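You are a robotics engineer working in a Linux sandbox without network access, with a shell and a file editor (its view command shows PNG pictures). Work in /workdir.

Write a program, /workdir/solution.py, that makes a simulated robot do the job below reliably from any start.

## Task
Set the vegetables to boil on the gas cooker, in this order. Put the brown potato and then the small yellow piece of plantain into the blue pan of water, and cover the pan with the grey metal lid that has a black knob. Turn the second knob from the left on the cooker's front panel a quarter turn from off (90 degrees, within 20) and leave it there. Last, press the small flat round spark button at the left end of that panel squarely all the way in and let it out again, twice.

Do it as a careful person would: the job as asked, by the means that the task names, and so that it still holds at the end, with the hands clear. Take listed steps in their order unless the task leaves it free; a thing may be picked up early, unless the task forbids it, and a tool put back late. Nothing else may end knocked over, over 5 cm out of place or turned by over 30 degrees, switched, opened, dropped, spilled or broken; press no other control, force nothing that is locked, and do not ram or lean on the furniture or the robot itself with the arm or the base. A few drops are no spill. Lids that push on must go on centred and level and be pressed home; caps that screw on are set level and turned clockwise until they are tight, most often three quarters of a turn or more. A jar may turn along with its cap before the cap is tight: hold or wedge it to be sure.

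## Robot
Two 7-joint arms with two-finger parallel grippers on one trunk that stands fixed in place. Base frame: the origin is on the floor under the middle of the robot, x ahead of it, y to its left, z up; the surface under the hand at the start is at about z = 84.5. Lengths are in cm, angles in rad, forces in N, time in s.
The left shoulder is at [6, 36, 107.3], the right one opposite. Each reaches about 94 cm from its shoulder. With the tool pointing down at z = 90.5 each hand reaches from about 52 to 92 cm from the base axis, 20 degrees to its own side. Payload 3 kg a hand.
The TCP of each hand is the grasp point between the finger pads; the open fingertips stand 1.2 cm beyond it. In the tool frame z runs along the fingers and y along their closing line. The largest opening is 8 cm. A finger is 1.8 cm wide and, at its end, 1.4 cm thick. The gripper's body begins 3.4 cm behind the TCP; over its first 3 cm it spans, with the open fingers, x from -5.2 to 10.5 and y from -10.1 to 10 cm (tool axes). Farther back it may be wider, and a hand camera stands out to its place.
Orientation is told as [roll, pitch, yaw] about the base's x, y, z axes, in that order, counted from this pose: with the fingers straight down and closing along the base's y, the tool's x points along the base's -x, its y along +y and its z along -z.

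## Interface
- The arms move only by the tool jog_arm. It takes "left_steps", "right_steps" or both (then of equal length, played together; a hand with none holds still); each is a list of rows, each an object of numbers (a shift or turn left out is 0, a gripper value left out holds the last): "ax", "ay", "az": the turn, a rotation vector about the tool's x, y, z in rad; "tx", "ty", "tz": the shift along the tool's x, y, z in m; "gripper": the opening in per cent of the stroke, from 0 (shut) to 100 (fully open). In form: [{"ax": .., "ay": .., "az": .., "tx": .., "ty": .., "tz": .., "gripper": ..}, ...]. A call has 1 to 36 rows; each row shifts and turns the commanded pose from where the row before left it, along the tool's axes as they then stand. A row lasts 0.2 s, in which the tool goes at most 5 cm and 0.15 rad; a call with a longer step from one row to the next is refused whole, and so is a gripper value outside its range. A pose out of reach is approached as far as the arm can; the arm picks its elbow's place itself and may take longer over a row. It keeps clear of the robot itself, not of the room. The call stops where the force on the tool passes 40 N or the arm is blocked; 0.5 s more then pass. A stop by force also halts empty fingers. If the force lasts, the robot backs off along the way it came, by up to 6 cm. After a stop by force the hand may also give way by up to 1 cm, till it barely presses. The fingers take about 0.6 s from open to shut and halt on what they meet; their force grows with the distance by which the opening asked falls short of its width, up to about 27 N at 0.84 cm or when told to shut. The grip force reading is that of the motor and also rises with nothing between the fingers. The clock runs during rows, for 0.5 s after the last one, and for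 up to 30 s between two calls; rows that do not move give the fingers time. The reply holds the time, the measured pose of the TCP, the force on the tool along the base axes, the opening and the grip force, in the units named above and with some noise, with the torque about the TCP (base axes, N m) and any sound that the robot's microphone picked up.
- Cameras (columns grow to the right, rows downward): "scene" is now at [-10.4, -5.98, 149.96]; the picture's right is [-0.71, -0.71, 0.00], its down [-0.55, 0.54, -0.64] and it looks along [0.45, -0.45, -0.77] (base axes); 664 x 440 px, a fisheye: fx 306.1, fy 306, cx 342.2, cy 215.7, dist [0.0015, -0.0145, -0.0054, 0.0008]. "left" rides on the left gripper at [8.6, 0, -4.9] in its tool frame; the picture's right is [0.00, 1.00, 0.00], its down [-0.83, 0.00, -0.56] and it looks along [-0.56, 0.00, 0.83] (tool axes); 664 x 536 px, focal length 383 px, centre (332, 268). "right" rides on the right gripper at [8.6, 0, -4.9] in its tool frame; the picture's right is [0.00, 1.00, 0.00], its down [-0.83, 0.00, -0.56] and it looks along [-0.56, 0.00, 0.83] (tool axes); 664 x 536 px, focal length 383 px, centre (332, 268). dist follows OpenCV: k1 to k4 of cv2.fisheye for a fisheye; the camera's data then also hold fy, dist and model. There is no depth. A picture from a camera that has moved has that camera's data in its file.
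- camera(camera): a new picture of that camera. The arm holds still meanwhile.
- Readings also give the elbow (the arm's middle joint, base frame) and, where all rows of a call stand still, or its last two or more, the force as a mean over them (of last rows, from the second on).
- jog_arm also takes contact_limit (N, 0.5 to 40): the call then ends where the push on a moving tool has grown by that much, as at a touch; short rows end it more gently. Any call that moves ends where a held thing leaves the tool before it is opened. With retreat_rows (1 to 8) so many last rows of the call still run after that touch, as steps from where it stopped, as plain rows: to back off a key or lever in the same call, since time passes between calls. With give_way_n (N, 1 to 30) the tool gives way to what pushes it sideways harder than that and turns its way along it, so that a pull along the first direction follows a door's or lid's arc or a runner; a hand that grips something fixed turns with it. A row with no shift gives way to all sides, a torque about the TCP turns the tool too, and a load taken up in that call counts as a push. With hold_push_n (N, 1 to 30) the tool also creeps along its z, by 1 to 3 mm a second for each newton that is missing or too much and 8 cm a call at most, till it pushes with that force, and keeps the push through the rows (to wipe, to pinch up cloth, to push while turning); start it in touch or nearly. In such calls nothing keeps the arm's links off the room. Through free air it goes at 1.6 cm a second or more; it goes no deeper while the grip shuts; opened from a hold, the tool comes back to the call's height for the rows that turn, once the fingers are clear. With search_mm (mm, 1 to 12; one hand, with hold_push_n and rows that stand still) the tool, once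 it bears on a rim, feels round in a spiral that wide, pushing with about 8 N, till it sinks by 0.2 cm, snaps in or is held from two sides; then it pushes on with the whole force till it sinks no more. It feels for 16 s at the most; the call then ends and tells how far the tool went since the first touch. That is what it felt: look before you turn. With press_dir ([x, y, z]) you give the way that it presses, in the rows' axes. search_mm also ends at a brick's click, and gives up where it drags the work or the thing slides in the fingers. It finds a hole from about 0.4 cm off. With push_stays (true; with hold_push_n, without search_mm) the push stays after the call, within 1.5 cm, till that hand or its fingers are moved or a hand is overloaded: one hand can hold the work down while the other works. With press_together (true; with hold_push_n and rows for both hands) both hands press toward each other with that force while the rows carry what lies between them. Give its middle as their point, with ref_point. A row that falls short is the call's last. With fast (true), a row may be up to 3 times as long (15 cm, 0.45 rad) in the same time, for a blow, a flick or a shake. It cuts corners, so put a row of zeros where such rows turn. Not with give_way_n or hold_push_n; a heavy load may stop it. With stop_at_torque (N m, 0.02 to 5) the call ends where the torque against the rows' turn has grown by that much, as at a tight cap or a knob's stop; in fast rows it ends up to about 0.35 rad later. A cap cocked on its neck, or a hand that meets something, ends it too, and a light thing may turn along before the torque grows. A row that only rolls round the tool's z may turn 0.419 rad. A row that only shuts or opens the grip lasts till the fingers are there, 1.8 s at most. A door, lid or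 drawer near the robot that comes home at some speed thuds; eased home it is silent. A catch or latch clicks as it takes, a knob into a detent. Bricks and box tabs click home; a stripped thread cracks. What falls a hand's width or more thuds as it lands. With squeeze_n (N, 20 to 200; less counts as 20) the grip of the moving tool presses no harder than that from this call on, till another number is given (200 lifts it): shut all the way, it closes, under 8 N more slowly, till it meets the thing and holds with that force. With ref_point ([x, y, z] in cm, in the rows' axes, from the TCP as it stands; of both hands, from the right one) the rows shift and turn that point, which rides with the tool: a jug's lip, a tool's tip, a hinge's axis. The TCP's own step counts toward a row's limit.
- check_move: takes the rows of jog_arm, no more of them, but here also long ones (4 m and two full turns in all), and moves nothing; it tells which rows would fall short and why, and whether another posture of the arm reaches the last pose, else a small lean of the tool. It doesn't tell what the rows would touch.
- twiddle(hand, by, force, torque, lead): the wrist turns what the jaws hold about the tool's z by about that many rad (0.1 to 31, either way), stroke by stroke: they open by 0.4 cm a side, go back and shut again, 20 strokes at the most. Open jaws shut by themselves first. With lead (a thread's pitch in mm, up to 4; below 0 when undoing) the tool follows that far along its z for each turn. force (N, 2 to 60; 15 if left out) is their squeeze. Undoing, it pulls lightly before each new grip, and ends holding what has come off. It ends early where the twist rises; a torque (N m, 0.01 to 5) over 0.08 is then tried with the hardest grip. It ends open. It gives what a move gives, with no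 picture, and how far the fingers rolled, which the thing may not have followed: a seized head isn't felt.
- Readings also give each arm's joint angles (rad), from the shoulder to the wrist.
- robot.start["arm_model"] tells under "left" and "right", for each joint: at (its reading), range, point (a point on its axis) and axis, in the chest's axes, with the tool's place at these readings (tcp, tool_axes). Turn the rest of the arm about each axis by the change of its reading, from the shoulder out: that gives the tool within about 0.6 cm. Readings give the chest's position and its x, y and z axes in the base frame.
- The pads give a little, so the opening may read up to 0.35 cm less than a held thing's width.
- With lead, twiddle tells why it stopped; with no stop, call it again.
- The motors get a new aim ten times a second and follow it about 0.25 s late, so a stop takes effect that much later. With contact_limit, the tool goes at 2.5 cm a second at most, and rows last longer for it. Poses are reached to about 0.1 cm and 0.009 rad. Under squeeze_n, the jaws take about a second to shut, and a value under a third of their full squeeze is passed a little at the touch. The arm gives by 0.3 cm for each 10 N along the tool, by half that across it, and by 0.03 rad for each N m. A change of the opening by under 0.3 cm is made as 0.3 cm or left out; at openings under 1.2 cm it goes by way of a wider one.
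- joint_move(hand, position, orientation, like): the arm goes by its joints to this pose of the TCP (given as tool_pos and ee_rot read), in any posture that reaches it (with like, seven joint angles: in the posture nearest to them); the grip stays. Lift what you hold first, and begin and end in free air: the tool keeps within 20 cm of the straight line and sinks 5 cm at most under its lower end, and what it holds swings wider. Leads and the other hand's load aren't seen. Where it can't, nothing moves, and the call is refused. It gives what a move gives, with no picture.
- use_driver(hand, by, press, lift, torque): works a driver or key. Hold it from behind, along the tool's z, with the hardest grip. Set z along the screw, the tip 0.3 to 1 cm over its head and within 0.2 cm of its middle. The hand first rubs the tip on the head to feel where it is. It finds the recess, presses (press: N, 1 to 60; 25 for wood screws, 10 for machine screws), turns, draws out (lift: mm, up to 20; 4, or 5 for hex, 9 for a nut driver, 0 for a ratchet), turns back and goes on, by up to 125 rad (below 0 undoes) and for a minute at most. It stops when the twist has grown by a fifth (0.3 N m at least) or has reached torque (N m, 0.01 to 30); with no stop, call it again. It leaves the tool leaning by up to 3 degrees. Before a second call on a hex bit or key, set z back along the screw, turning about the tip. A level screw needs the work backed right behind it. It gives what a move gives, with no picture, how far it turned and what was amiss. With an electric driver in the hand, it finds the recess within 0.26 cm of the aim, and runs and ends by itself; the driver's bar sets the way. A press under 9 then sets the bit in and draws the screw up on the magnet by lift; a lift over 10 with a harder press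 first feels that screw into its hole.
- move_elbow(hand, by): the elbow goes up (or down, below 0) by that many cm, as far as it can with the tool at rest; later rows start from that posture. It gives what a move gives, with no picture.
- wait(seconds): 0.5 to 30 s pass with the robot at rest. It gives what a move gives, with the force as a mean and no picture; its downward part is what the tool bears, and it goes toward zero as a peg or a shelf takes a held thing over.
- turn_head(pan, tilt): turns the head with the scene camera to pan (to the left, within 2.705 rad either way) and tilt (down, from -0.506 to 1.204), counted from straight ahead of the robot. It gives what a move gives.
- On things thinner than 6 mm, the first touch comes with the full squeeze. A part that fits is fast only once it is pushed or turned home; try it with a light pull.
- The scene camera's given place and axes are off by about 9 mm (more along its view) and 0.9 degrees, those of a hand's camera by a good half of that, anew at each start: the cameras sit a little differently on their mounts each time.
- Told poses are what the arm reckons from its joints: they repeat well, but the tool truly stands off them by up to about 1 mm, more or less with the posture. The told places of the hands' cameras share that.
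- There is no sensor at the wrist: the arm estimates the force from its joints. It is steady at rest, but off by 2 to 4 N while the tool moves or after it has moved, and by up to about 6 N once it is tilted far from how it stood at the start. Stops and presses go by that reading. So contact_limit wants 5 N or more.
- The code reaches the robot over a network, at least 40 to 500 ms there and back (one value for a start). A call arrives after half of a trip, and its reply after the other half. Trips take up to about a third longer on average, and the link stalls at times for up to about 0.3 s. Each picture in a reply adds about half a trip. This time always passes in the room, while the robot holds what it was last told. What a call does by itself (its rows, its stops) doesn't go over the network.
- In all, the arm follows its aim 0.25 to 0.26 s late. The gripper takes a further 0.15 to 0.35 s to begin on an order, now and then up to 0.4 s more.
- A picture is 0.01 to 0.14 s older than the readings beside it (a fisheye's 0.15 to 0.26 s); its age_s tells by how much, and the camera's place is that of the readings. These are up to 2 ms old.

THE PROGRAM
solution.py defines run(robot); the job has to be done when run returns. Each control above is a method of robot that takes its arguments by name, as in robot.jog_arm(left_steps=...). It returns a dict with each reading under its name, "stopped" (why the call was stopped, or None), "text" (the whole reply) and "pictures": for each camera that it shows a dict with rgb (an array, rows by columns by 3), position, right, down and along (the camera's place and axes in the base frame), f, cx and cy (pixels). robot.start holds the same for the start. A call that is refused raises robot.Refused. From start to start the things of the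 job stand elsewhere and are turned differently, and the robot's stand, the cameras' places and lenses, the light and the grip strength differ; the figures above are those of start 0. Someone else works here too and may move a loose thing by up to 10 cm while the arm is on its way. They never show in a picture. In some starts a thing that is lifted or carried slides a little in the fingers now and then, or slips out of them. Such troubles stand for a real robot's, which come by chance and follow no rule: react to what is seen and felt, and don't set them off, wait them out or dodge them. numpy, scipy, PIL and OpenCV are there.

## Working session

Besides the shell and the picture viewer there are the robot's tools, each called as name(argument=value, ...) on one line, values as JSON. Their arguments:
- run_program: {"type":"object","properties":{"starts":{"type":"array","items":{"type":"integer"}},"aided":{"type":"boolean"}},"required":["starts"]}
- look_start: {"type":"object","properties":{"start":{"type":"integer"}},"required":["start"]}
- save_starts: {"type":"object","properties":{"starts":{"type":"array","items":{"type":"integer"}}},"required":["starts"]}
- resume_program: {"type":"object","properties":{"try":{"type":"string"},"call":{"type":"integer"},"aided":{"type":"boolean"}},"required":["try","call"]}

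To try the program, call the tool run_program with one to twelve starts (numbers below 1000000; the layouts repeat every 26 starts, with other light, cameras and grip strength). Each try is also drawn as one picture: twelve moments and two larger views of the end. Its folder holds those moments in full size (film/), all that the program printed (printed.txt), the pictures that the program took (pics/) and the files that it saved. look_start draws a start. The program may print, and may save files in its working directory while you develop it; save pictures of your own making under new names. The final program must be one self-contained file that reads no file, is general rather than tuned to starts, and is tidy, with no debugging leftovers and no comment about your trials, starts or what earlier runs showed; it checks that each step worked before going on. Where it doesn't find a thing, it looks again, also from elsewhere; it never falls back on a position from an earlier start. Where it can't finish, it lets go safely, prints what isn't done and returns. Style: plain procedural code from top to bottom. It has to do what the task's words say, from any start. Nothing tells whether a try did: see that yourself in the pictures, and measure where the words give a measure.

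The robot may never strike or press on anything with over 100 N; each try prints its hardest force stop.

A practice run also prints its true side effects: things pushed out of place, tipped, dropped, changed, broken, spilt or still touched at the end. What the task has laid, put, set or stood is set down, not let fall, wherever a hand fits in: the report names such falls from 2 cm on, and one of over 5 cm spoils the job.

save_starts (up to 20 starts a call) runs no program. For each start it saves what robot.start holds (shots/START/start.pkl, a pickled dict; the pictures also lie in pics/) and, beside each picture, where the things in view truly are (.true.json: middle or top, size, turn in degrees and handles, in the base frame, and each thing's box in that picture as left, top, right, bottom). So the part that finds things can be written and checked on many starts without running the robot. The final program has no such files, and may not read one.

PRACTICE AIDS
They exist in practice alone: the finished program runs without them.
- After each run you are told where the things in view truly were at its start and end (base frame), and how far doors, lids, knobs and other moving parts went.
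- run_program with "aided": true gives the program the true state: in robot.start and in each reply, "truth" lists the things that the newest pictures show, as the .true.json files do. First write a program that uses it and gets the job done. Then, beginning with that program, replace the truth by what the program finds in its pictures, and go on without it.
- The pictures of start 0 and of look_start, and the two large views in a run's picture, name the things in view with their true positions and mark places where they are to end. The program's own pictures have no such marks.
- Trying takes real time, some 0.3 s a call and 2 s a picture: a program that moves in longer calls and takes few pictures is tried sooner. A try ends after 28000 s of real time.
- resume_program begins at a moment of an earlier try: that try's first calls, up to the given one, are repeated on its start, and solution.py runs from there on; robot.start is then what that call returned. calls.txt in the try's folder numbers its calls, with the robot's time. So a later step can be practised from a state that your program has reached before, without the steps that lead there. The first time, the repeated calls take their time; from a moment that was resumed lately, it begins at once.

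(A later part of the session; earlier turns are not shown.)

```bash
cd /workdir/dev; cat all.sh; wc -l src/*.py; cat src/g_job.py
```

```text
#!/bin/bash
cd /workdir/dev; ./mk.sh a_kin.py b_plan.py c_move.py d1_cam.py d2_hob.py d3_things.py e_ways.py g_job.py "$@"
  181 src/a_kin.py
  196 src/b_plan.py
  111 src/c_move.py
   89 src/d1_cam.py
   78 src/d2_hob.py
  149 src/d3_things.py
  172 src/e_ways.py
   45 src/f_truth.py
  408 src/g_job.py
   19 src/x_exp10.py
   82 src/x_exp3.py
   12 src/x_exp4.py
   28 src/x_exp5.py
   13 src/x_exp6.py
   20 src/x_exp7.py
   23 src/x_exp8.py
   90 src/x_exp9.py
   53 src/z_debug.py
 1769 total
# ---------------------------------------------------------------- finding things

# Places in the cooker's frame from over which the hands see the counter and then the hob.
SEARCH_POINTS = [(12, 36, 97), (32, 37, 97), (8, 54, 97), (38, 6, 97), (38, -16, 97), (16, -16, 97), (18, 2, 97)]


def first_pictures(world):
    """Yields the hands' pictures of the start, then others with each hand swung outward."""
    for hand in HANDS:
        picture = world["robot"].start["pictures"][hand]
        world["mounts"][hand].append(camera_mount(picture))
        yield develop(picture, world["mounts"][hand][0])
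    for hand in HANDS[::-1]:
        position, axes = tool_pose(world, hand)
        for angle in (0.6, 1.2):
            jog(world, hand, [(position, turn(-MIRROR[hand][1] * angle * UP) @ axes)])
            yield snap(world, hand)


def notice(world, picture, names):
    """Notes the places of those of some things that a picture shows where they weren't known to be."""
    for name in names:
        place = pan_rim(picture) if name == "pan" else glimpse(world, picture, name)
        if place is not None and (name not in world["things"] or apart(place, world["things"][name]["place"]) > 1.5):
            world["things"][name] = dict(place=place)


def search(world, name):
    """Yields where a thing is supposed to be; while it isn't there, looks over the worktops for it."""
    for point in [None] + 2 * SEARCH_POINTS[::1 if name in ("potato", "plantain") else -1]:
        way = point and reach(world, top_views(to_base(world, point), HANDS, spread=0))
        if way:
            notice(world, snap(world, way["hand"]), missing(world))
        if name in world["things"]:
            yield world["things"][name]["place"]
            del world["things"][name]
    raise RuntimeError(f"the {name} was not found")


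def survey(world):
    """Finds the cooker, and roughly where the loose things are."""
    pictures, hobs = [], []
    for picture in first_pictures(world):
        pictures.append(picture)
        hobs.append(find_hob(picture))
        score, world["origin"], world["axes"] = max(hobs, key=lambda hob: hob[0])
        if score > 0.19 and len(pictures) > 1:
            break
    if score < 0.11:
        del world["origin"]
        raise RuntimeError("the cooker was not found")
    for picture in pictures[::-1]:
        notice(world, picture, missing(world))
    for name in missing(world):
        next(search(world, name))


def reach_view(world, views, hands):
    """Brings one of some hands, or else any hand, to one of the views that a function gives for them."""
    return reach(world, views(hands)) or reach(world, views(HANDS))


def look_round(world, place, hands):
    """Yields pictures of a place from three sides above it."""
    way = reach_view(world, lambda choice: top_views(place, choice), hands)
    for pose in way["poses"] if way else ():
        jog(world, way["hand"], [pose], step=4.0)
        yield snap(world, way["hand"])


def inspect(world, name, place, hands):
    """Measures a thing that should be near a place, noting its neighbours; gives None if it isn't there."""
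    for _ in range(4):
        sightings = []
        for picture in look_round(world, place, hands):
            notice(world, picture, {"pan", "potato", "plantain"} - {name, *world["in pan"]})
            sightings.append(sight(world, picture, name, place))
            if not sightings[-1] or apart(sightings[-1]["place"], place) > 3.5:
                break
        sightings = [seen for seen in sightings if seen]
        whole = [seen for seen in sightings if seen["outline"] is not None]
        thing = measure(name, whole) if len(whole) == 3 else None
        if thing or not sightings:
            return thing
        place = world["things"][name]["place"] = sightings[-1]["place"]
    return None


def locate(world, name, ways):
    """Finds and measures a thing, with the hand that is best placed for the given ways to take it."""
    for place in search(world, name):
        ranked = ranked_ways(world, ways(world, name), opening=APPROACH_GAP[name], ignore=(name, "other arm"))
        thing = inspect(world, name, place, [ranked[0]["hand"]] if ranked else HANDS)
        if thing:
            world["things"][name] = thing
            return


def view_pan(world):
    """Measures the pan from above, and notes which vegetables lie in it."""
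    for place in search(world, "pan"):
        for _ in range(2):
            pictures = list(look_round(world, place, HANDS))
            rims = [rim for rim in map(pan_rim, pictures) if rim is not None]
            if not rims:
                break
            aimed, place = place, np.mean(rims, axis=0)
            if len(rims) > 1 and apart(aimed, place) < 3.0:
                world["things"]["pan"] = dict(place=place, handle=pan_handle(pictures, place))
                for name, picture in itertools.product(("potato", "plantain"), pictures):
                    seen = glimpse(world, picture, name)
                    if seen is not None and over_pan(world, seen):
                        world["in pan"][name] = seen
                return


def over_pan(world, place):
    return apart(place, world["things"]["pan"]["place"]) < PAN_RADIUS


def still_there(world, hand, name):
    """Whether a look from the hand shows the thing where it was measured."""
    place, picture = world["things"][name]["place"], snap(world, hand)
    if name == "lid" and knob_from_aside(picture, place):
        return True
    seen = sight(world, picture, name, place)
    if seen and np.linalg.norm(np.cross(unit(seen["place"] - seen["eye"]), place - seen["eye"])) > 0.25 * WIDTH[name]:
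        world["things"][name] = dict(place=seen["place"])
        return False
    return bool(seen)


# ---------------------------------------------------------------- taking and letting go

def holds(world):
    """Whether the thing that was taken is still between the fingers."""
    hand, name = world["held"]["hand"], world["held"]["name"]
    if name == "plantain":
        return plantain_in_hand(world, hand)
    return finger_gap(world, hand) > 0.6 * WIDTH[name]


def close_gently(world, hand):
    """Closes on the soft plantain to a little under its width, or else its height, which holds it lightly."""
    for size in (WIDTH["plantain"], 2 * (LOOKS["plantain"][0] - COUNTER_TOP)):
        set_fingers(world, hand, size - 0.62)
        if note(world, world["robot"].wait(seconds=0.8))[hand + "_grip_force"] > 2.0:
            return


def take(world, name, ways):
    """Grips a measured thing in the best of some ways; gives that way, or None with the hand clear again."""
    way = reach(world, ways, opening=APPROACH_GAP[name], ignore=(name,))
    if not way or not still_there(world, way["hand"], name):
        return None
    hand, (above, grip) = way["hand"], way["poses"][:2]
    world["held"] = dict(hand=hand, name=name, above=above, grip=grip, place=world["things"][name]["place"])
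    set_fingers(world, hand, APPROACH_GAP[name])
    if (not jog(world, hand, [backed(grip, 5)]) and still_there(world, hand, name)
            and not jog(world, hand, [grip], step=0.4, contact_limit=7)):
        if name == "plantain":
            close_gently(world, hand)
        else:
            set_fingers(world, hand, 0)
        if not jog(world, hand, [shifted(grip, 0.8 * UP)], step=0.4) and holds(world):
            del world["things"][name]
            return way
    release(world, above, world["things"][name]["place"])
    return None


def release(world, clear, place):
    """Opens the fingers and takes them to a clear pose, noting the place where the thing should be now."""
    hand, name = world["held"]["hand"], world["held"]["name"]
    world["held"] = None
    world["things"][name] = dict(place=place)
    set_fingers(world, hand, max(finger_gap(world, hand), WIDTH[name]) + 1.0)
    jog(world, hand, [clear], step=2.0)
    set_fingers(world, hand, OPEN)


def carry(world, poses, step=1.5, **options):
    """Takes the held thing through poses; tells whether it is still held. If not, the hand is made free."""
    hand = world["held"]["hand"]
    if poses:
        jog(world, hand, poses, step=step, **options)
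    if holds(world):
        return True
    position, axes = tool_pose(world, hand)
    release(world, (at_height(position, max(position[2], PAN_RIM + 3)), axes),
            at_height(position, world["held"]["place"][2]))
    return False


def load_fit(world):
    """How a hand with its load is to be fitted into the room."""
    hand, name = world["held"]["hand"], world["held"]["name"]
    return dict(opening=finger_gap(world, hand), load=min(WIDTH[name] / 2, 2.2))


def put_back(world):
    """Sets the held thing down where it was taken."""
    held = world["held"]
    reach(world, [dict(hand=held["hand"], poses=[shifted(held["grip"], 4 * UP), held["grip"]], cost=0)], **load_fit(world))
    if carry(world, [held["grip"]], step=0.4, contact_limit=7):
        release(world, held["above"], held["place"])


# ---------------------------------------------------------------- the vegetables

def vegetable_ways(world, name):
    """Grips of a vegetable, each with the added cost of reaching into the pan with that hand."""
    ways = []
    for hand in HANDS:
        drops = ranked_ways(world, pan_drops(world, name, [hand]), opening=WIDTH[name], ignore=("pan", name, "other arm"))
        if drops:
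            ways += [dict(way, cost=way["cost"] + drops[0]["cost"]) for way in vegetable_grips(world, name, [hand])]
    return ways


def draw_nearer(world):
    """Sets a poorly gripped thing down again where it is easier to reach; tells whether there is such a spot."""
    held = world["held"]
    for shift, _ in sorted(nearer_spots(world, held["hand"], held["place"]), key=lambda spot: spot[1]):
        over, down, clear = (shifted(pose, shift) for pose in (tool_pose(world, held["hand"]), held["grip"], held["above"]))
        if np.isfinite(can_jog(world, held["hand"], [over, down, clear], opening=OPEN)):
            if carry(world, [over], step=0.8) and carry(world, [down], step=0.3, contact_limit=7):
                release(world, clear, held["place"] + shift)
            return True
    return False


def lower_into_pan(world):
    """Carries the held vegetable into the pan and lets it go there, or else puts it back."""
    hand, name, pan = world["held"]["hand"], world["held"]["name"], world["things"]["pan"]
    for _ in range(3):
        way = reach(world, pan_drops(world, name, [hand]), ignore=("pan",),
                    opening=finger_gap(world, hand), load=SHAPES[name][0][0])
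        if not carry(world, []):
            return
        rim = pan_rim(snap(world, hand)) if way else None
        if rim is None:
            break
        if apart(rim, pan["place"]) > 1.3:
            pan["place"] = rim
            continue
        over, low = way["poses"]
        jog(world, hand, [(at_height(low[0], PAN_RIM + 3.5), low[1])], step=1.5)
        jog(world, hand, [low], step=0.4, contact_limit=7)
        if tool_pose(world, hand)[0][2] < PAN_RIM - 1.0:
            release(world, over, at_height(low[0], LOOKS[name][0]))
            return
        jog(world, hand, [over])
    put_back(world)
    del pan["handle"]


def put_in_pan(world, name):
    nearer = 0
    for _ in range(10):
        if "handle" not in world["things"]["pan"] or over_pan(world, world["things"][name]["place"]):
            view_pan(world)
        if name not in world["in pan"]:
            locate(world, name, vegetable_ways)
            if over_pan(world, world["things"][name]["place"]):
                world["in pan"][name] = world["things"][name]["place"]
        if name in world["in pan"]:
            del world["things"][name]
            return
        way = "handle" in world["things"]["pan"] and take(world, name, vegetable_ways(world, name))
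        if way and not way["firm"] and nearer < 2 and draw_nearer(world):
            nearer += 1
        elif way and carry(world, way["poses"][2:]):
            lower_into_pan(world)
    raise RuntimeError(f"the {name} could not be put into the pan")


# ---------------------------------------------------------------- the lid

def move_lid(world):
    """Takes the measured lid by its knob and sets it on the pan, or back if it doesn't come to rest there."""
    way = take(world, "lid", lid_ways(world, "lid"))
    if not way:
        del world["things"]["pan"]["handle"]
        return
    above, grip, raised, free, high, over, low, clear = way["poses"]
    if not (carry(world, [raised, free, high, over]) and carry(world, [low], step=0.2, contact_limit=6)):
        return
    if tool_pose(world, way["hand"])[0][2] > low[0][2] + 0.25:
        release(world, clear, world["things"]["pan"]["place"] + LID_KNOB_RISE * UP)
    elif carry(world, [over, high, free, raised]) and carry(world, [grip], step=0.2, contact_limit=6):
        release(world, above, world["held"]["place"])
        view_pan(world)


def cover_pan(world):
    for _ in range(7):
        locate(world, "lid", lid_ways)
        if "handle" not in world["things"]["pan"]:
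            view_pan(world)
        knob, rim = world["things"]["lid"]["place"], world["things"]["pan"]["place"]
        if apart(knob, rim) < 0.8 and abs(knob[2] - PAN_RIM - LID_KNOB_RISE) < 1.0:
            return
        move_lid(world)
    raise RuntimeError("the lid could not be set on the pan")


# ---------------------------------------------------------------- the panel

def view_panel(world, hands):
    """Measures the panel from close by and gives the second knob's angle, clockwise from off."""
    for v in (6, 3, 9, 0):
        way = reach_view(world, lambda choice: panel_views(world, to_base(world, KNOB + [0, v, 0]), choice), hands)
        angle = read_panel(world, snap(world, way["hand"])) if way else None
        if angle is not None:
            return angle
    raise RuntimeError("the cooker's knobs were not found")


def turn_knob(world):
    ranked = ranked_ways(world, knob_ways(world, 0.0, np.pi / 2), opening=None, ignore=("other arm",))
    hands = [ranked[0]["hand"]] if ranked else HANDS
    for _ in range(5):
        angle = view_panel(world, hands)
        if abs(angle - np.pi / 2) < np.radians(9):
            return
        way = reach(world, knob_ways(world, angle, np.pi / 2 - angle), opening=None)
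        if not way:
            continue
        hand, (before, grip, half, turned, after) = way["hand"], way["poses"]
        set_fingers(world, hand, 2.6)
        if jog(world, hand, [grip], step=0.3, contact_limit=9) or set_fingers(world, hand, 0, squeeze_n=20) < 0.5:
            after = before
        elif jog(world, hand, [half, turned], step_turn=0.1, stop_at_torque=1.5):
            after = backed(tool_pose(world, hand), 2.4)
        set_fingers(world, hand, 2.6)
        jog(world, hand, [after], step=1.0)
        set_fingers(world, hand, OPEN)
    raise RuntimeError("the knob could not be set to a quarter turn")


def press_once(world, hand, near):
    """Pushes the button in small steps till it clicks, then on to its stop, and lets it out.

    Tells whether it clicked.
    """
    inward, robot = world["axes"] @ PANEL_IN, world["robot"]
    jog(world, hand, [near], step=1.0)
    step = dict(zip(("tx", "ty", "tz"), (0.0018 * inward @ near[1]).tolist()))
    idle = np.array(world["readings"][hand + "_contact_force"])
    clicked = False
    for _ in range(12):
        reply = note(world, robot.jog_arm(**{hand + "_steps": [step, {}]}))
        clicked = "heard: click" in reply["text"]
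        if clicked or reply["stopped"] or (idle - reply[hand + "_contact_force"]) @ inward > 22:
            break
    if clicked:
        note(world, robot.jog_arm(**{hand + "_steps": [step] * 3 + [{}] * 2}))
    jog(world, hand, [shifted(near, -1.0 * inward)], step=1.0)
    return clicked


def press_button(world):
    presses = 0
    for _ in range(4):
        way = reach(world, button_ways(world), opening=None)
        if way:
            hand, (before, near, _) = way["hand"], way["poses"]
            set_fingers(world, hand, 0)
            while presses < 2 and press_once(world, hand, near):
                presses += 1
            jog(world, hand, [before])
            set_fingers(world, hand, OPEN)
            if presses == 2:
                return
        view_panel(world, HANDS)
    raise RuntimeError(f"the button clicked {presses} times out of two")


# ---------------------------------------------------------------- the job

def let_go(world):
    """Sets down what is still held and takes the hands out of the way."""
    if world["held"]:
        put_back(world)
    for hand in HANDS:
        park(world, hand, joints(world, OTHER[hand]))


def run(robot):
    world = {"robot": robot, "readings": robot.start, "random": np.random.default_rng(0),
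             "mounts": {hand: [] for hand in HANDS}, "things": {}, "in pan": {}, "parked": set(), "held": None}
    steps = [("finding the things", survey, ()),
             ("potato into the pan", put_in_pan, ("potato",)),
             ("plantain into the pan", put_in_pan, ("plantain",)),
             ("lid on the pan", cover_pan, ()),
             ("knob a quarter turn", turn_knob, ()),
             ("spark button twice", press_button, ())]
    for index, (_, step, arguments) in enumerate(steps):
        try:
            step(world, *arguments)
        except (RuntimeError, robot.Refused) as problem:
            print(f"Stopped: {problem}. Not done: {', '.join(title for title, _, _ in steps[index:])}.")
            break
    else:
        print("All steps are done.")
    if "origin" in world:
        let_go(world)
```

```bash
cd /workdir/dev; cat src/a_kin.py src/b_plan.py src/c_move.py
```

```text
"""Potato and plantain into the pan, lid on, gas knob a quarter turn, spark button twice.

Lengths are in cm and angles in rad. A pose is a pair (position, axes) in the base frame.
The cooker's frame has its origin on the floor under the second knob: u runs into the
cooker, v to its left and z up.
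"""
import itertools

import cv2
import numpy as np
from scipy.ndimage import gaussian_filter, gaussian_filter1d, label, median_filter
from scipy.optimize import least_squares
from scipy.spatial.distance import cdist
from scipy.spatial.transform import Rotation


# ---------------------------------------------------------------- geometry

UP = np.array([0.0, 0.0, 1.0])
TOOL_DOWN = np.diag([-1.0, 1.0, -1.0])


def unit(v):
    return v / (np.linalg.norm(v, axis=-1, keepdims=True) + 1e-12)


def dot(a, b):
    return (a * b).sum(-1)


def turn(vector):
    return Rotation.from_rotvec(vector).as_matrix()


def turn_between(axes, goal):
    """The rotation vector that takes these axes to the goal, in the base frame."""
    return Rotation.from_matrix(goal @ np.swapaxes(axes, -1, -2)).as_rotvec()


def heading(angle):
    return np.stack([np.cos(angle), np.sin(angle), np.zeros_like(angle)], -1)


def apart(a, b):
    """Level distance between two points."""
    return np.hypot(a[0] - b[0], a[1] - b[1])


def at_height(point, z):
    return np.array([point[0], point[1], z])


def between(start, goal, step, step_turn):
    """Poses along the straight way from one pose to another, the first left out."""
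    rotation = turn_between(start[1], goal[1])
    count = int(max(np.linalg.norm(goal[0] - start[0]) / step, np.linalg.norm(rotation) / step_turn)) + 1
    return [(start[0] + (goal[0] - start[0]) * i / count, turn(rotation * i / count) @ start[1])
            for i in range(1, count + 1)]


def subdivided(poses, step, step_turn):
    return [p for start, goal in zip(poses, poses[1:]) for p in between(start, goal, step, step_turn)]


def to_base(world, points):
    return world["origin"] + np.asarray(points, float) @ world["axes"].T


def to_cooker(world, points):
    return (points - world["origin"]) @ world["axes"]


# ---------------------------------------------------------------- the arms

HANDS = ("left", "right")
OTHER = {"left": "right", "right": "left"}
MIRROR = {"right": np.array([1.0, 1.0, 1.0]), "left": np.array([1.0, -1.0, 1.0])}
SHOULDER = np.array([6.0, -36.0, 107.3])      # the right one; the left arm is its mirror image
UPPER_ARM, FOREARM, ELBOW_OFFSET, WRIST_OFFSET, HAND_LENGTH = 31.6, 38.4, 8.25, 8.8, 20.7
SENSE = np.array([1, 1, 1, -1, 1, -1, 1])
LOW = np.array([-2.862, -1.728, -2.862, 0.45, -2.862, -0.576, -3.648])
HIGH = np.array([2.862, 1.728, 2.862, 3.037, 2.862, 3.124, 2.077])
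OPEN = 8.0

# Balls that cover an arm: link (7 is the tool), middle in that link's axes, radius.
BALLS = np.array([
    (0, 0, 0, -19, 6.3), (0, 0, 0, -12, 6.3), (0, 0, -3, -6, 6.3), (0, 0, -7, 0, 6.3),
    (1, 0, 0, 0, 6.3), (1, 0, 0, 7, 6.3), (1, 0, -6, 3, 6.3), (1, 0, -12, 0, 6.3), (1, 0, -18, 0, 6.3),
    (2, 0, 0, -8, 6.2), (2, 4, 3, -4, 6.0), (2, 8.25, 7, 0, 5.8),
    (3, 0, 0, 0, 5.8), (3, 0, 0, 7, 5.8), (3, -4, 4, 3, 6.0), (3, -8.25, 9, 0, 6.2),
    (4, 0, 0, -24, 6.0), (4, 0, 3.5, -19, 5.2), (4, 0, 7, -14.5, 4.3), (4, 0, 8.5, -10, 4.1),
    (4, 0, 8.5, -5.5, 4.5), (4, 0, 8.2, 0, 5.4),
    (5, 0, 0, 0, 5.3), (5, 4.4, 0, 0, 5.3), (5, 8.8, 3.5, 0, 5.3), (5, 8.8, -2, 0, 5.0),
    (7, 0, 0, -13.5, 5.0), (7, 0, -6.3, -12.3, 3.0),
    *[(7, 0, y, z, 3.1) for y in (-7.7, -3.8, 0, 3.8, 7.7) for z in (-6.3, -8.5)],
    (7, 9.2, 0, -6.1, 2.2), (7, 5.5, 0, -8.5, 2.0), (7, -3.6, 0, -6.3, 2.4)])
LINK, RADII = BALLS[:, 0].astype(int), BALLS[:, 4]
MOVING = LINK >= 2
OWN_PAIRS = np.argwhere((LINK[:, None] <= 1) & (LINK >= 5) | (LINK[:, None] <= 3) & (LINK == 7)).T


def link_frames(hand, q):
    """Origins (n, 8, 3) and axes (n, 8, 3, 3) of the seven links and the tool."""
    angles = np.atleast_2d(q) * SENSE + [0, 0, 0, 0, 0, np.pi, np.pi / 4]
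    chain = ((0, 0, 0), (0, 0, -1), (0, UPPER_ARM, 1), (ELBOW_OFFSET, 0, 1),
             (-ELBOW_OFFSET, FOREARM, -1), (0, 0, 1), (WRIST_OFFSET, 0, 1))
    x, y, z = (np.tile(axis, (len(angles), 1)) for axis in np.eye(3))
    origin = np.tile(SHOULDER, (len(angles), 1))
    origins, axes = [], []
    for (a, d, twist), angle in zip(chain, angles.T):
        if twist:
            y, z = twist * z, -twist * y
        origin = origin + a * x + d * z
        c, s = np.cos(angle)[:, None], np.sin(angle)[:, None]
        x, y = c * x + s * y, c * y - s * x
        origins.append(origin)
        axes.append(np.stack([x, y, z], -1))
    origins.append(origin + HAND_LENGTH * z)
    axes.append(np.stack([(y - x) / np.sqrt(2), -(x + y) / np.sqrt(2) * MIRROR[hand][1], z], -1))
    return np.stack(origins, 1) * MIRROR[hand], np.stack(axes, 1) * MIRROR[hand][:, None]


def joint_margin(q):
    return np.minimum(q - LOW, HIGH - q).min(-1)


def postures(hand, pose):
    """Joint readings (n, 7) that reach a tool pose, for readings all over the last joint's range."""
    rolls = np.linspace(LOW[6], HIGH[6], 100)
    tx, ty, tz = (pose[1] * MIRROR[hand][:, None] * MIRROR[hand]).T
    x6 = -np.cos(rolls)[:, None] * tx + np.sin(rolls)[:, None] * ty
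    span = pose[0] * MIRROR[hand] - HAND_LENGTH * tz - WRIST_OFFSET * x6 - SHOULDER
    upper, fore = np.hypot(UPPER_ARM, ELBOW_OFFSET), np.hypot(FOREARM, ELBOW_OFFSET)
    found = []
    with np.errstate(invalid="ignore", divide="ignore"):
        q4 = (np.arctan(ELBOW_OFFSET / UPPER_ARM) + np.arctan(ELBOW_OFFSET / FOREARM)
              + np.arccos((dot(span, span) - upper ** 2 - fore ** 2) / (2 * upper * fore)))
        c4, s4 = np.cos(q4)[:, None], -np.sin(q4)[:, None]
        across = UPPER_ARM * s4 + ELBOW_OFFSET * (c4 - 1)
        along = UPPER_ARM * c4 - ELBOW_OFFSET * s4 + FOREARM
        a, b = dot(span, x6), -span @ tz
        for branch in (1, -1):
            wrist = np.arctan2(a, b) + branch * np.arccos(along[:, 0] / np.hypot(a, b))
            c6, s6 = np.cos(wrist)[:, None], np.sin(wrist)[:, None]
            x5, y4 = c6 * x6 + s6 * tz, s6 * x6 - c6 * tz
            x4 = (span - along * y4) / across
            q5 = np.arctan2(-dot(x5, np.cross(x4, y4)), dot(x5, x4))
            q6 = (np.pi + 2 - wrist) % (2 * np.pi) - 2
            x3, z3 = c4 * x4 - s4 * y4, s4 * x4 + c4 * y4
            for flip in (1, -1):
                q1, q2 = np.arctan2(flip * z3[:, 1], flip * z3[:, 0]), flip * np.arccos(z3[:, 2])
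                x2 = np.stack([np.cos(q2) * np.cos(q1), np.cos(q2) * np.sin(q1), -np.sin(q2)], -1)
                q3 = np.arctan2(x3[:, 1] * np.cos(q1) - x3[:, 0] * np.sin(q1), dot(x3, x2))
                found.append(np.stack([q1, q2, q3, q4, q5, q6, rolls], -1))
        found = np.concatenate(found)
        return found[(joint_margin(found) > 0.08) & (np.abs(found[:, 2]) < 1.65)]


def follow(hand, q, poses):
    """Joint readings (poses, n, 7) as arms in n postures jog through close poses, and their worst misses."""
    track, miss = [], np.zeros(len(q))
    for position, goal in poses:
        for _ in range(2):
            origins, axes = link_frames(hand, q)
            spin = axes[:, :7, :, 2] * SENSE[:, None] * MIRROR[hand][1]
            rates = np.concatenate([np.cross(spin, origins[:, 7:] - origins[:, :7]) / 100, spin], 2)
            error = np.c_[(position - origins[:, 7]) / 100, turn_between(axes[:, 7], goal)]
            normal = np.swapaxes(rates, 1, 2) @ rates + 1e-5 * np.eye(6)
            q = q + (rates @ np.linalg.solve(normal, error[..., None]))[..., 0]
        miss = np.maximum(miss, 100 * np.linalg.norm(error[:, :3], axis=1))
        track.append(q)
    return np.array(track), miss


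def arm_balls(hand, q):
    """Middles (n, balls, 3) of the balls that cover an arm, and the tool's positions and axes."""
    origins, axes = link_frames(hand, q)
    local = BALLS[:, 1:4] * np.where(LINK[:, None] == 7, MIRROR[hand], 1)
    return origins[:, LINK] + np.einsum("nbij,bj->nbi", axes[:, LINK], local), origins[:, 7], axes[:, 7]


# ---------------------------------------------------------------- the room

COUNTER_TOP, GRATE_TOP = 88.5, 87.6

# The fitted kitchen round the cooker, as boxes: from and to in u, v and z.
FURNITURE = np.array([
    (0.5, 70, -29.5, 19.5, 0, 85.5),          # cooker
    (7, 53, -29, 18, 0, GRATE_TOP),           # pan supports
    (53, 70, -29.5, 19.5, 0, 102),            # cooker's back
    (-2, 1, -27, 10.5, 78, 82.3),             # knobs
    (-5.1, 1, -28, 18, 70.8, 73.5),           # oven handle
    (-2, 70, 26.5, 250, 0, COUNTER_TOP),      # left counter
    (46, 60, 32, 47, 0, 97),                  # soap tub
    (42, 70, 58, 250, 0, 122),                # taps
    (-2, 70, 115, 250, 0, 115),               # things beyond the sink
    (-250, 0, -250, -40, 0, COUNTER_TOP),     # right counter
    (0, 70, -250, -46, 0, COUNTER_TOP),
    (-250, 70, -250, -58, 0, 122),            # things on the right counter
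    (60, 90, -250, 250, 0, 250),              # wall
    (23, 70, -250, 250, 136, 250),            # wall cupboards
    (-14, 30, 105, 250, 136, 250),
    (-250, 70, -250, -42, 150, 250)], float)

# The space over the hob and the counter where the loose things may be.
WORKTOPS = np.array([(0, 55, -29, 52, 0, 96.5), (0, 15, 52, 64, 0, 96.5)])

# The wall cupboards' open doors, as upright slabs: both ends in u and v, half thickness, from and to in z.
DOORS = np.array([(28.4, -9.8, 8, 18.5, 2.5, 136, 250), (24, 25, -11, 39, 2.5, 136, 250),
                  (22, 66, -10, 78, 2.5, 136, 250)], float)

# The robot's platform, mast and head as boxes and the columns under its arms as slabs, in the base frame.
TRUNK = np.array([(-21, 16.2, -49, 49, 0, 73.3), (-21, -13, -4, 4, 74, 150), (-24, -2, -14, 14, 142, 170)], float)
COLUMNS = np.array([(back, y, front, y, radius, 74, top) for y in (-36, 36) for back, front, radius, top
                    in ((-1, 5, 10.6, 77.2), (-1, 7.4, 8.3, 82.8), (-1, 7.4, 7.3, 84.8), (6, 6, 7.6, 113))])


def box_distance(points, boxes):
    nearest = np.full(points.shape[:-1], np.inf)
    for box in boxes:
        x, y, z = (np.maximum(box[2 * i] - points[..., i], points[..., i] - box[2 * i + 1]) for i in range(3))
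        outside = np.sqrt(np.maximum(x, 0) ** 2 + np.maximum(y, 0) ** 2 + np.maximum(z, 0) ** 2)
        nearest = np.minimum(nearest, outside + np.minimum(np.maximum(np.maximum(x, y), z), 0))
    return nearest


def slab_distance(points, slabs):
    nearest = np.full(points.shape[:-1], np.inf)
    for u0, v0, u1, v1, radius, bottom, top in slabs:
        u, v, du, dv = points[..., 0] - u0, points[..., 1] - v0, u1 - u0, v1 - v0
        share = np.clip((u * du + v * dv) / (du * du + dv * dv + 1e-9), 0, 1)
        side = np.hypot(u - share * du, v - share * dv) - radius
        rise = np.maximum(bottom - points[..., 2], points[..., 2] - top)
        outside = np.hypot(np.maximum(side, 0), np.maximum(rise, 0))
        nearest = np.minimum(nearest, outside + np.minimum(np.maximum(side, rise), 0))
    return nearest


def arm_distance(points, hand, q):
    """How far points are from an arm in any of some postures."""
    balls = arm_balls(hand, q)[0]
    gaps = cdist(points.reshape(-1, 3), balls.reshape(-1, 3)) - np.tile(RADII, len(balls))
    return gaps.min(1).reshape(points.shape[:-1])


def loose_slabs(world, ignore):
    """The loose things where they were last seen, as upright slabs in the cooker's frame."""
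    slabs = []
    for name, thing in world["things"].items():
        if name in ignore:
            continue
        u, v, z = to_cooker(world, thing["place"])
        for radius, top in SHAPES[name]:
            slabs.append((u, v, u, v, radius, 0, z + top))
        if name == "pan" and "handle" in thing:
            tip = to_cooker(world, thing["place"] + HANDLE_REACH * thing["handle"])
            slabs.append((u, v, tip[0], tip[1], 1.2, z - 2.3, z - 0.3))
        elif name == "pan":
            slabs.append((u, v, u, v, HANDLE_REACH + 1.5, z - 2.3, z))
    return slabs


def missing(world):
    """The names of the loose things whose places aren't known."""
    known = (*world["things"], *world["in pan"], world["held"] and world["held"]["name"])
    return [name for name in SHAPES if name not in known]


def clearance(world, hand, q, opening=OPEN, load=0.0, ignore=()):
    """The room that an arm has in each posture. The hand's counts threefold, as its shape is well known.

    With no opening the fingers are left out. Load is the radius of a thing between them,
    which has to stay low over the worktops.
    """
    balls, position, axes = arm_balls(hand, q)
    extra = [(0, 0, 0, load)] if load else []
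    if opening is not None:
        extra += [(0, side * (opening / 2 + y), z, radius) for side in (-1, 1)
                  for y, z, radius in ((0.7, 0.2, 1.1), (1.3, -2.0, 1.4))]
    extra = np.array(extra).reshape(-1, 4)
    points = np.concatenate([balls[:, MOVING], position[:, None] + extra[:, :3] @ np.swapaxes(axes, 1, 2)], 1)
    radii = np.r_[RADII[MOVING], extra[:, 3]]
    weights = np.r_[np.where(LINK[MOVING] == 7, 3, 1), np.full(len(extra), 3)]
    local = to_cooker(world, points)
    boxes = np.vstack([FURNITURE, WORKTOPS]) if missing(world) else FURNITURE
    room = np.minimum(box_distance(local, boxes), slab_distance(local, loose_slabs(world, ignore)))
    fixed = np.minimum.reduce([slab_distance(local, DOORS), box_distance(points, TRUNK),
                               slab_distance(points, COLUMNS)])
    if "other arm" not in ignore:
        fixed = np.minimum(fixed, arm_distance(points, OTHER[hand], joints(world, OTHER[hand])) - 1)
    first, second = OWN_PAIRS
    own = np.linalg.norm(balls[:, first] - balls[:, second], axis=-1) - RADII[first] - RADII[second]
    least = np.minimum(np.minimum((room - radii) * weights, fixed - radii).min(1), own.min(1))
    if load:
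        u, _, z = to_cooker(world, position).T
        least = np.minimum(least, np.minimum(u + 4, 112 - z))
    return least


# ---------------------------------------------------------------- planning

def strain(room, margin):
    """The cost of passing near obstacles and joint limits; infinite where too near."""
    cost = 0.25 * np.maximum(5 - room, 0) ** 2 + 40 * np.maximum(0.35 - margin, 0) ** 2
    return np.where((room > 0.8) & (margin > 0.08), cost, np.inf)


def track_strain(world, hand, q, poses, **fit):
    """For arms that stand in the first pose in n postures: the cost of jogging through the others."""
    track, miss = follow(hand, q, poses[:1] + subdivided(poses, 2.0, 0.12))
    jump = np.abs(np.diff(track, axis=0)).max((0, 2), initial=0)
    margin = joint_margin(track).min(0)
    cost = np.full(len(q), np.inf)
    good = (miss < 0.5) & (jump < 0.45) & (margin > 0.08)
    if good.any():
        room = clearance(world, hand, track[:, good].reshape(-1, 7), **fit).reshape(len(track), -1).min(0)
        cost[good] = strain(room, margin[good]) + 10 * np.maximum(jump[good] - 0.2, 0)
    return cost


def best_posture(world, hand, poses, **fit):
    """The cost of the best posture in the first pose from which the others can be jogged, and that posture."""
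    choices = [postures(hand, pose) for pose in (poses[-1], poses[len(poses) // 2], poses[0])]
    if min(map(len, choices)) == 0:
        return np.inf, None
    for q in choices:
        cost = strain(clearance(world, hand, q, **fit), joint_margin(q))
        if np.isinf(cost).all():
            return np.inf, None
    q = q[np.isfinite(cost)]
    q = q[::len(q) // 24 + 1]
    cost = track_strain(world, hand, q, poses, **fit) + 0.4 * np.linalg.norm(q - joints(world, hand), axis=1)
    return cost.min(), q[cost.argmin()]


def ranked_ways(world, ways, **fit):
    """The workable ones of some ways, best first. A way has a hand, poses and a cost; it gains a posture."""
    found = []
    for way in sorted(ways, key=lambda way: way["cost"]):
        if found and (way["cost"] + 1.0 > found[0]["total"] or len(found) >= 20):
            break
        cost, q = best_posture(world, way["hand"], way["poses"], **fit)
        if np.isfinite(cost):
            found = sorted(found + [dict(way, total=way["cost"] + cost, q=q)], key=lambda way: way["total"])
    return found


def route(world, hand, goal, **fit):
    """Postures that lead to the goal by free straight joint moves, if any. Random trees grow from both ends."""
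    ends, random = np.array([joints(world, hand), goal]), world["random"]
    end_room = clearance(world, hand, ends, **fit)

    def free(starts, goals, wanted):
        q = np.linspace(starts, goals, int(np.abs(starts - goals).sum(-1).max() / 0.07) + 2)
        needed = np.minimum(wanted, (end_room - 0.4 + 4 * cdist(q.reshape(-1, 7), ends)).min(1))
        return (clearance(world, hand, q.reshape(-1, 7), **fit) > needed).reshape(len(q), -1).all(0)

    trees, paths = [end[None] for end in ends], [[[end]] for end in ends]
    for age in np.linspace(0, 1, 120):
        wanted, distances = min(4.0, 4.6 - 3 * age), cdist(trees[0][-20:], trees[1][-1500:])
        first, second = np.arange(-len(distances), 0), distances.argmin(1) - distances.shape[1]
        nearest = np.argsort(distances.min(1))[:2]
        for pair in nearest[free(trees[0][first[nearest]], trees[1][second[nearest]], wanted)][:1]:
            ahead, path = np.array(paths[0][first[pair]] + paths[1][second[pair]][::-1]), []
            while len(ahead) > 1:
                ahead = ahead[np.flatnonzero(np.r_[True, free(ahead[0], ahead[1:], wanted)])[1:].max(initial=1):]
                path.append(ahead[0])
            return path
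        for side, tree in enumerate(trees):
            aims = ends[0] + random.uniform(size=(20, 1)) * (goal - ends[0]) + (0.4 + age) * random.normal(size=(20, 7))
            aims[:6] = trees[1 - side][random.integers(len(trees[1 - side]), size=6)]
            parents = cdist(aims, tree).argmin(1)
            tips = np.clip(tree[parents] + 0.35 * unit(aims - tree[parents]), LOW + 0.15, HIGH - 0.15)
            grown = free(tree[parents], tips, wanted)
            trees[side] = np.vstack([tree, tips[grown]])
            paths[side] += [paths[side][parent] + [tip] for parent, tip in zip(parents[grown], tips[grown])]
    return []
# ---------------------------------------------------------------- moving

def note(world, reply):
    world["readings"] = reply
    return reply


def joints(world, hand):
    return np.array(world["readings"][hand + "_joint angles"])


def tool_pose(world, hand):
    axes = Rotation.from_euler("xyz", world["readings"][hand + "_ee_rot"]).as_matrix() @ TOOL_DOWN
    return np.array(world["readings"][hand + "_tool_pos"]), axes


def finger_gap(world, hand):
    return world["readings"][hand + "_gripper_width"]


def shifted(pose, shift):
    return pose[0] + shift, pose[1]


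def backed(pose, distance):
    return shifted(pose, -distance * pose[1][:, 2])


def jog(world, hand, poses, step=3.0, step_turn=0.12, **options):
    """Takes the tool through poses in straight lines; tells why it was stopped, or None."""
    path = [tool_pose(world, hand)]
    path += subdivided(path + list(poses), step, step_turn)
    rows = [dict(zip(("tx", "ty", "tz", "ax", "ay", "az"),
                     np.r_[(b[0] - a[0]) @ a[1] / 100, turn_between(a[1], b[1]) @ a[1]].tolist()))
            for a, b in zip(path, path[1:])]
    for first in range(0, len(rows), 36):
        reply = note(world, world["robot"].jog_arm(**{hand + "_steps": rows[first:first + 36]}, **options))
        if reply["stopped"]:
            return reply["stopped"]
    return "fell short" if np.linalg.norm(tool_pose(world, hand)[0] - path[-1][0]) > 0.7 else None


def set_fingers(world, hand, opening, **options):
    rows = [{"gripper": float(np.clip(100 * opening / OPEN, 0, 100))}]
    note(world, world["robot"].jog_arm(**{hand + "_steps": rows}, **options))
    return finger_gap(world, hand)


def travel(world, hand, goal, **fit):
    """Takes an arm to a posture by short joint moves; tells whether it arrived."""
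    path = route(world, hand, goal, **fit)
    for start, end in zip([joints(world, hand), *path], path):
        for q in np.linspace(start, end, int(np.abs(end - start).max() / 0.7) + 2)[1:]:
            origins, axes = link_frames(hand, q)
            orientation = Rotation.from_matrix(axes[0, 7] @ TOOL_DOWN).as_euler("xyz")
            try:
                reply = world["robot"].joint_move(hand=hand, position=origins[0, 7].tolist(),
                                                  orientation=orientation.tolist(), like=q.tolist())
            except world["robot"].Refused:
                return False
            if note(world, reply)["stopped"]:
                return False
    return bool(path)


def can_jog(world, hand, poses, **fit):
    """The cost of jogging through poses from where the arm stands."""
    return track_strain(world, hand, joints(world, hand)[None], [tool_pose(world, hand)] + list(poses), **fit)[0]


def park(world, hand, coming):
    """Folds an arm away from the work, the furniture and the postures that the other arm is to come to."""
    q = np.array([(swing, lean, 0, fold, 0, wrist, -0.8) for swing in np.linspace(-2.4, 1.2, 19)
                  for lean, fold, wrist in ((-0.5, 2.6, 1.3), (-0.9, 2.7, 1.4), (-0.9, 2.7, 0.8))])
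    q = np.vstack([joints(world, hand), q])
    balls = arm_balls(hand, q)[0]
    gap = (arm_distance(balls, OTHER[hand], coming) - RADII).min(1)
    if hand in world["parked"] and gap[0] > min(6, gap.max() - 0.5):
        return
    away = box_distance(to_cooker(world, balls[:, MOVING]), np.array([(-30, 50, -30, 50, 0, 130)])) - RADII[MOVING]
    cost = 0.6 * np.linalg.norm(q - q[0], axis=1) - 0.9 * np.minimum(away, 12).mean(1) + np.maximum(8 - gap, 0) ** 2
    cost += strain(clearance(world, hand, q) - 2, joint_margin(q))
    for best in np.argsort(cost)[:min(4, np.isfinite(cost).sum())]:
        if best == 0 or travel(world, hand, q[best]):
            world["parked"].add(hand)
            return


def reach(world, ways, **fit):
    """Brings a hand to the first pose of the best way, able to jog through the rest; gives that way, or None."""
    ways = [dict(way, cost=way["cost"] + (way["hand"] in world["parked"])) for way in ways]
    alone = dict(fit, ignore=(*fit.get("ignore", ()), "other arm"))
    passing = dict(fit, ignore=(), opening=OPEN if fit.get("opening") is None else fit["opening"])
    for way in ranked_ways(world, ways, **alone)[:4]:
        hand, poses = way["hand"], way["poses"]
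        park(world, OTHER[hand], follow(hand, way["q"][None], poses[:1] + subdivided(poses, 4.0, 0.2))[0][:, 0])
        cost, q = best_posture(world, hand, poses, **fit)
        if np.isinf(cost):
            continue
        world["parked"].discard(hand)
        if max(can_jog(world, hand, poses, **fit), can_jog(world, hand, poses[:1], **passing)) < cost + 1.0:
            arrived = not jog(world, hand, poses[:1], step=2.0 if world["held"] else 4.0)
        else:
            arrived = travel(world, hand, q, **passing)
        if arrived and np.isfinite(can_jog(world, hand, poses, **fit)):
            return way
        if world["held"] and not holds(world):
            break
    return None
```

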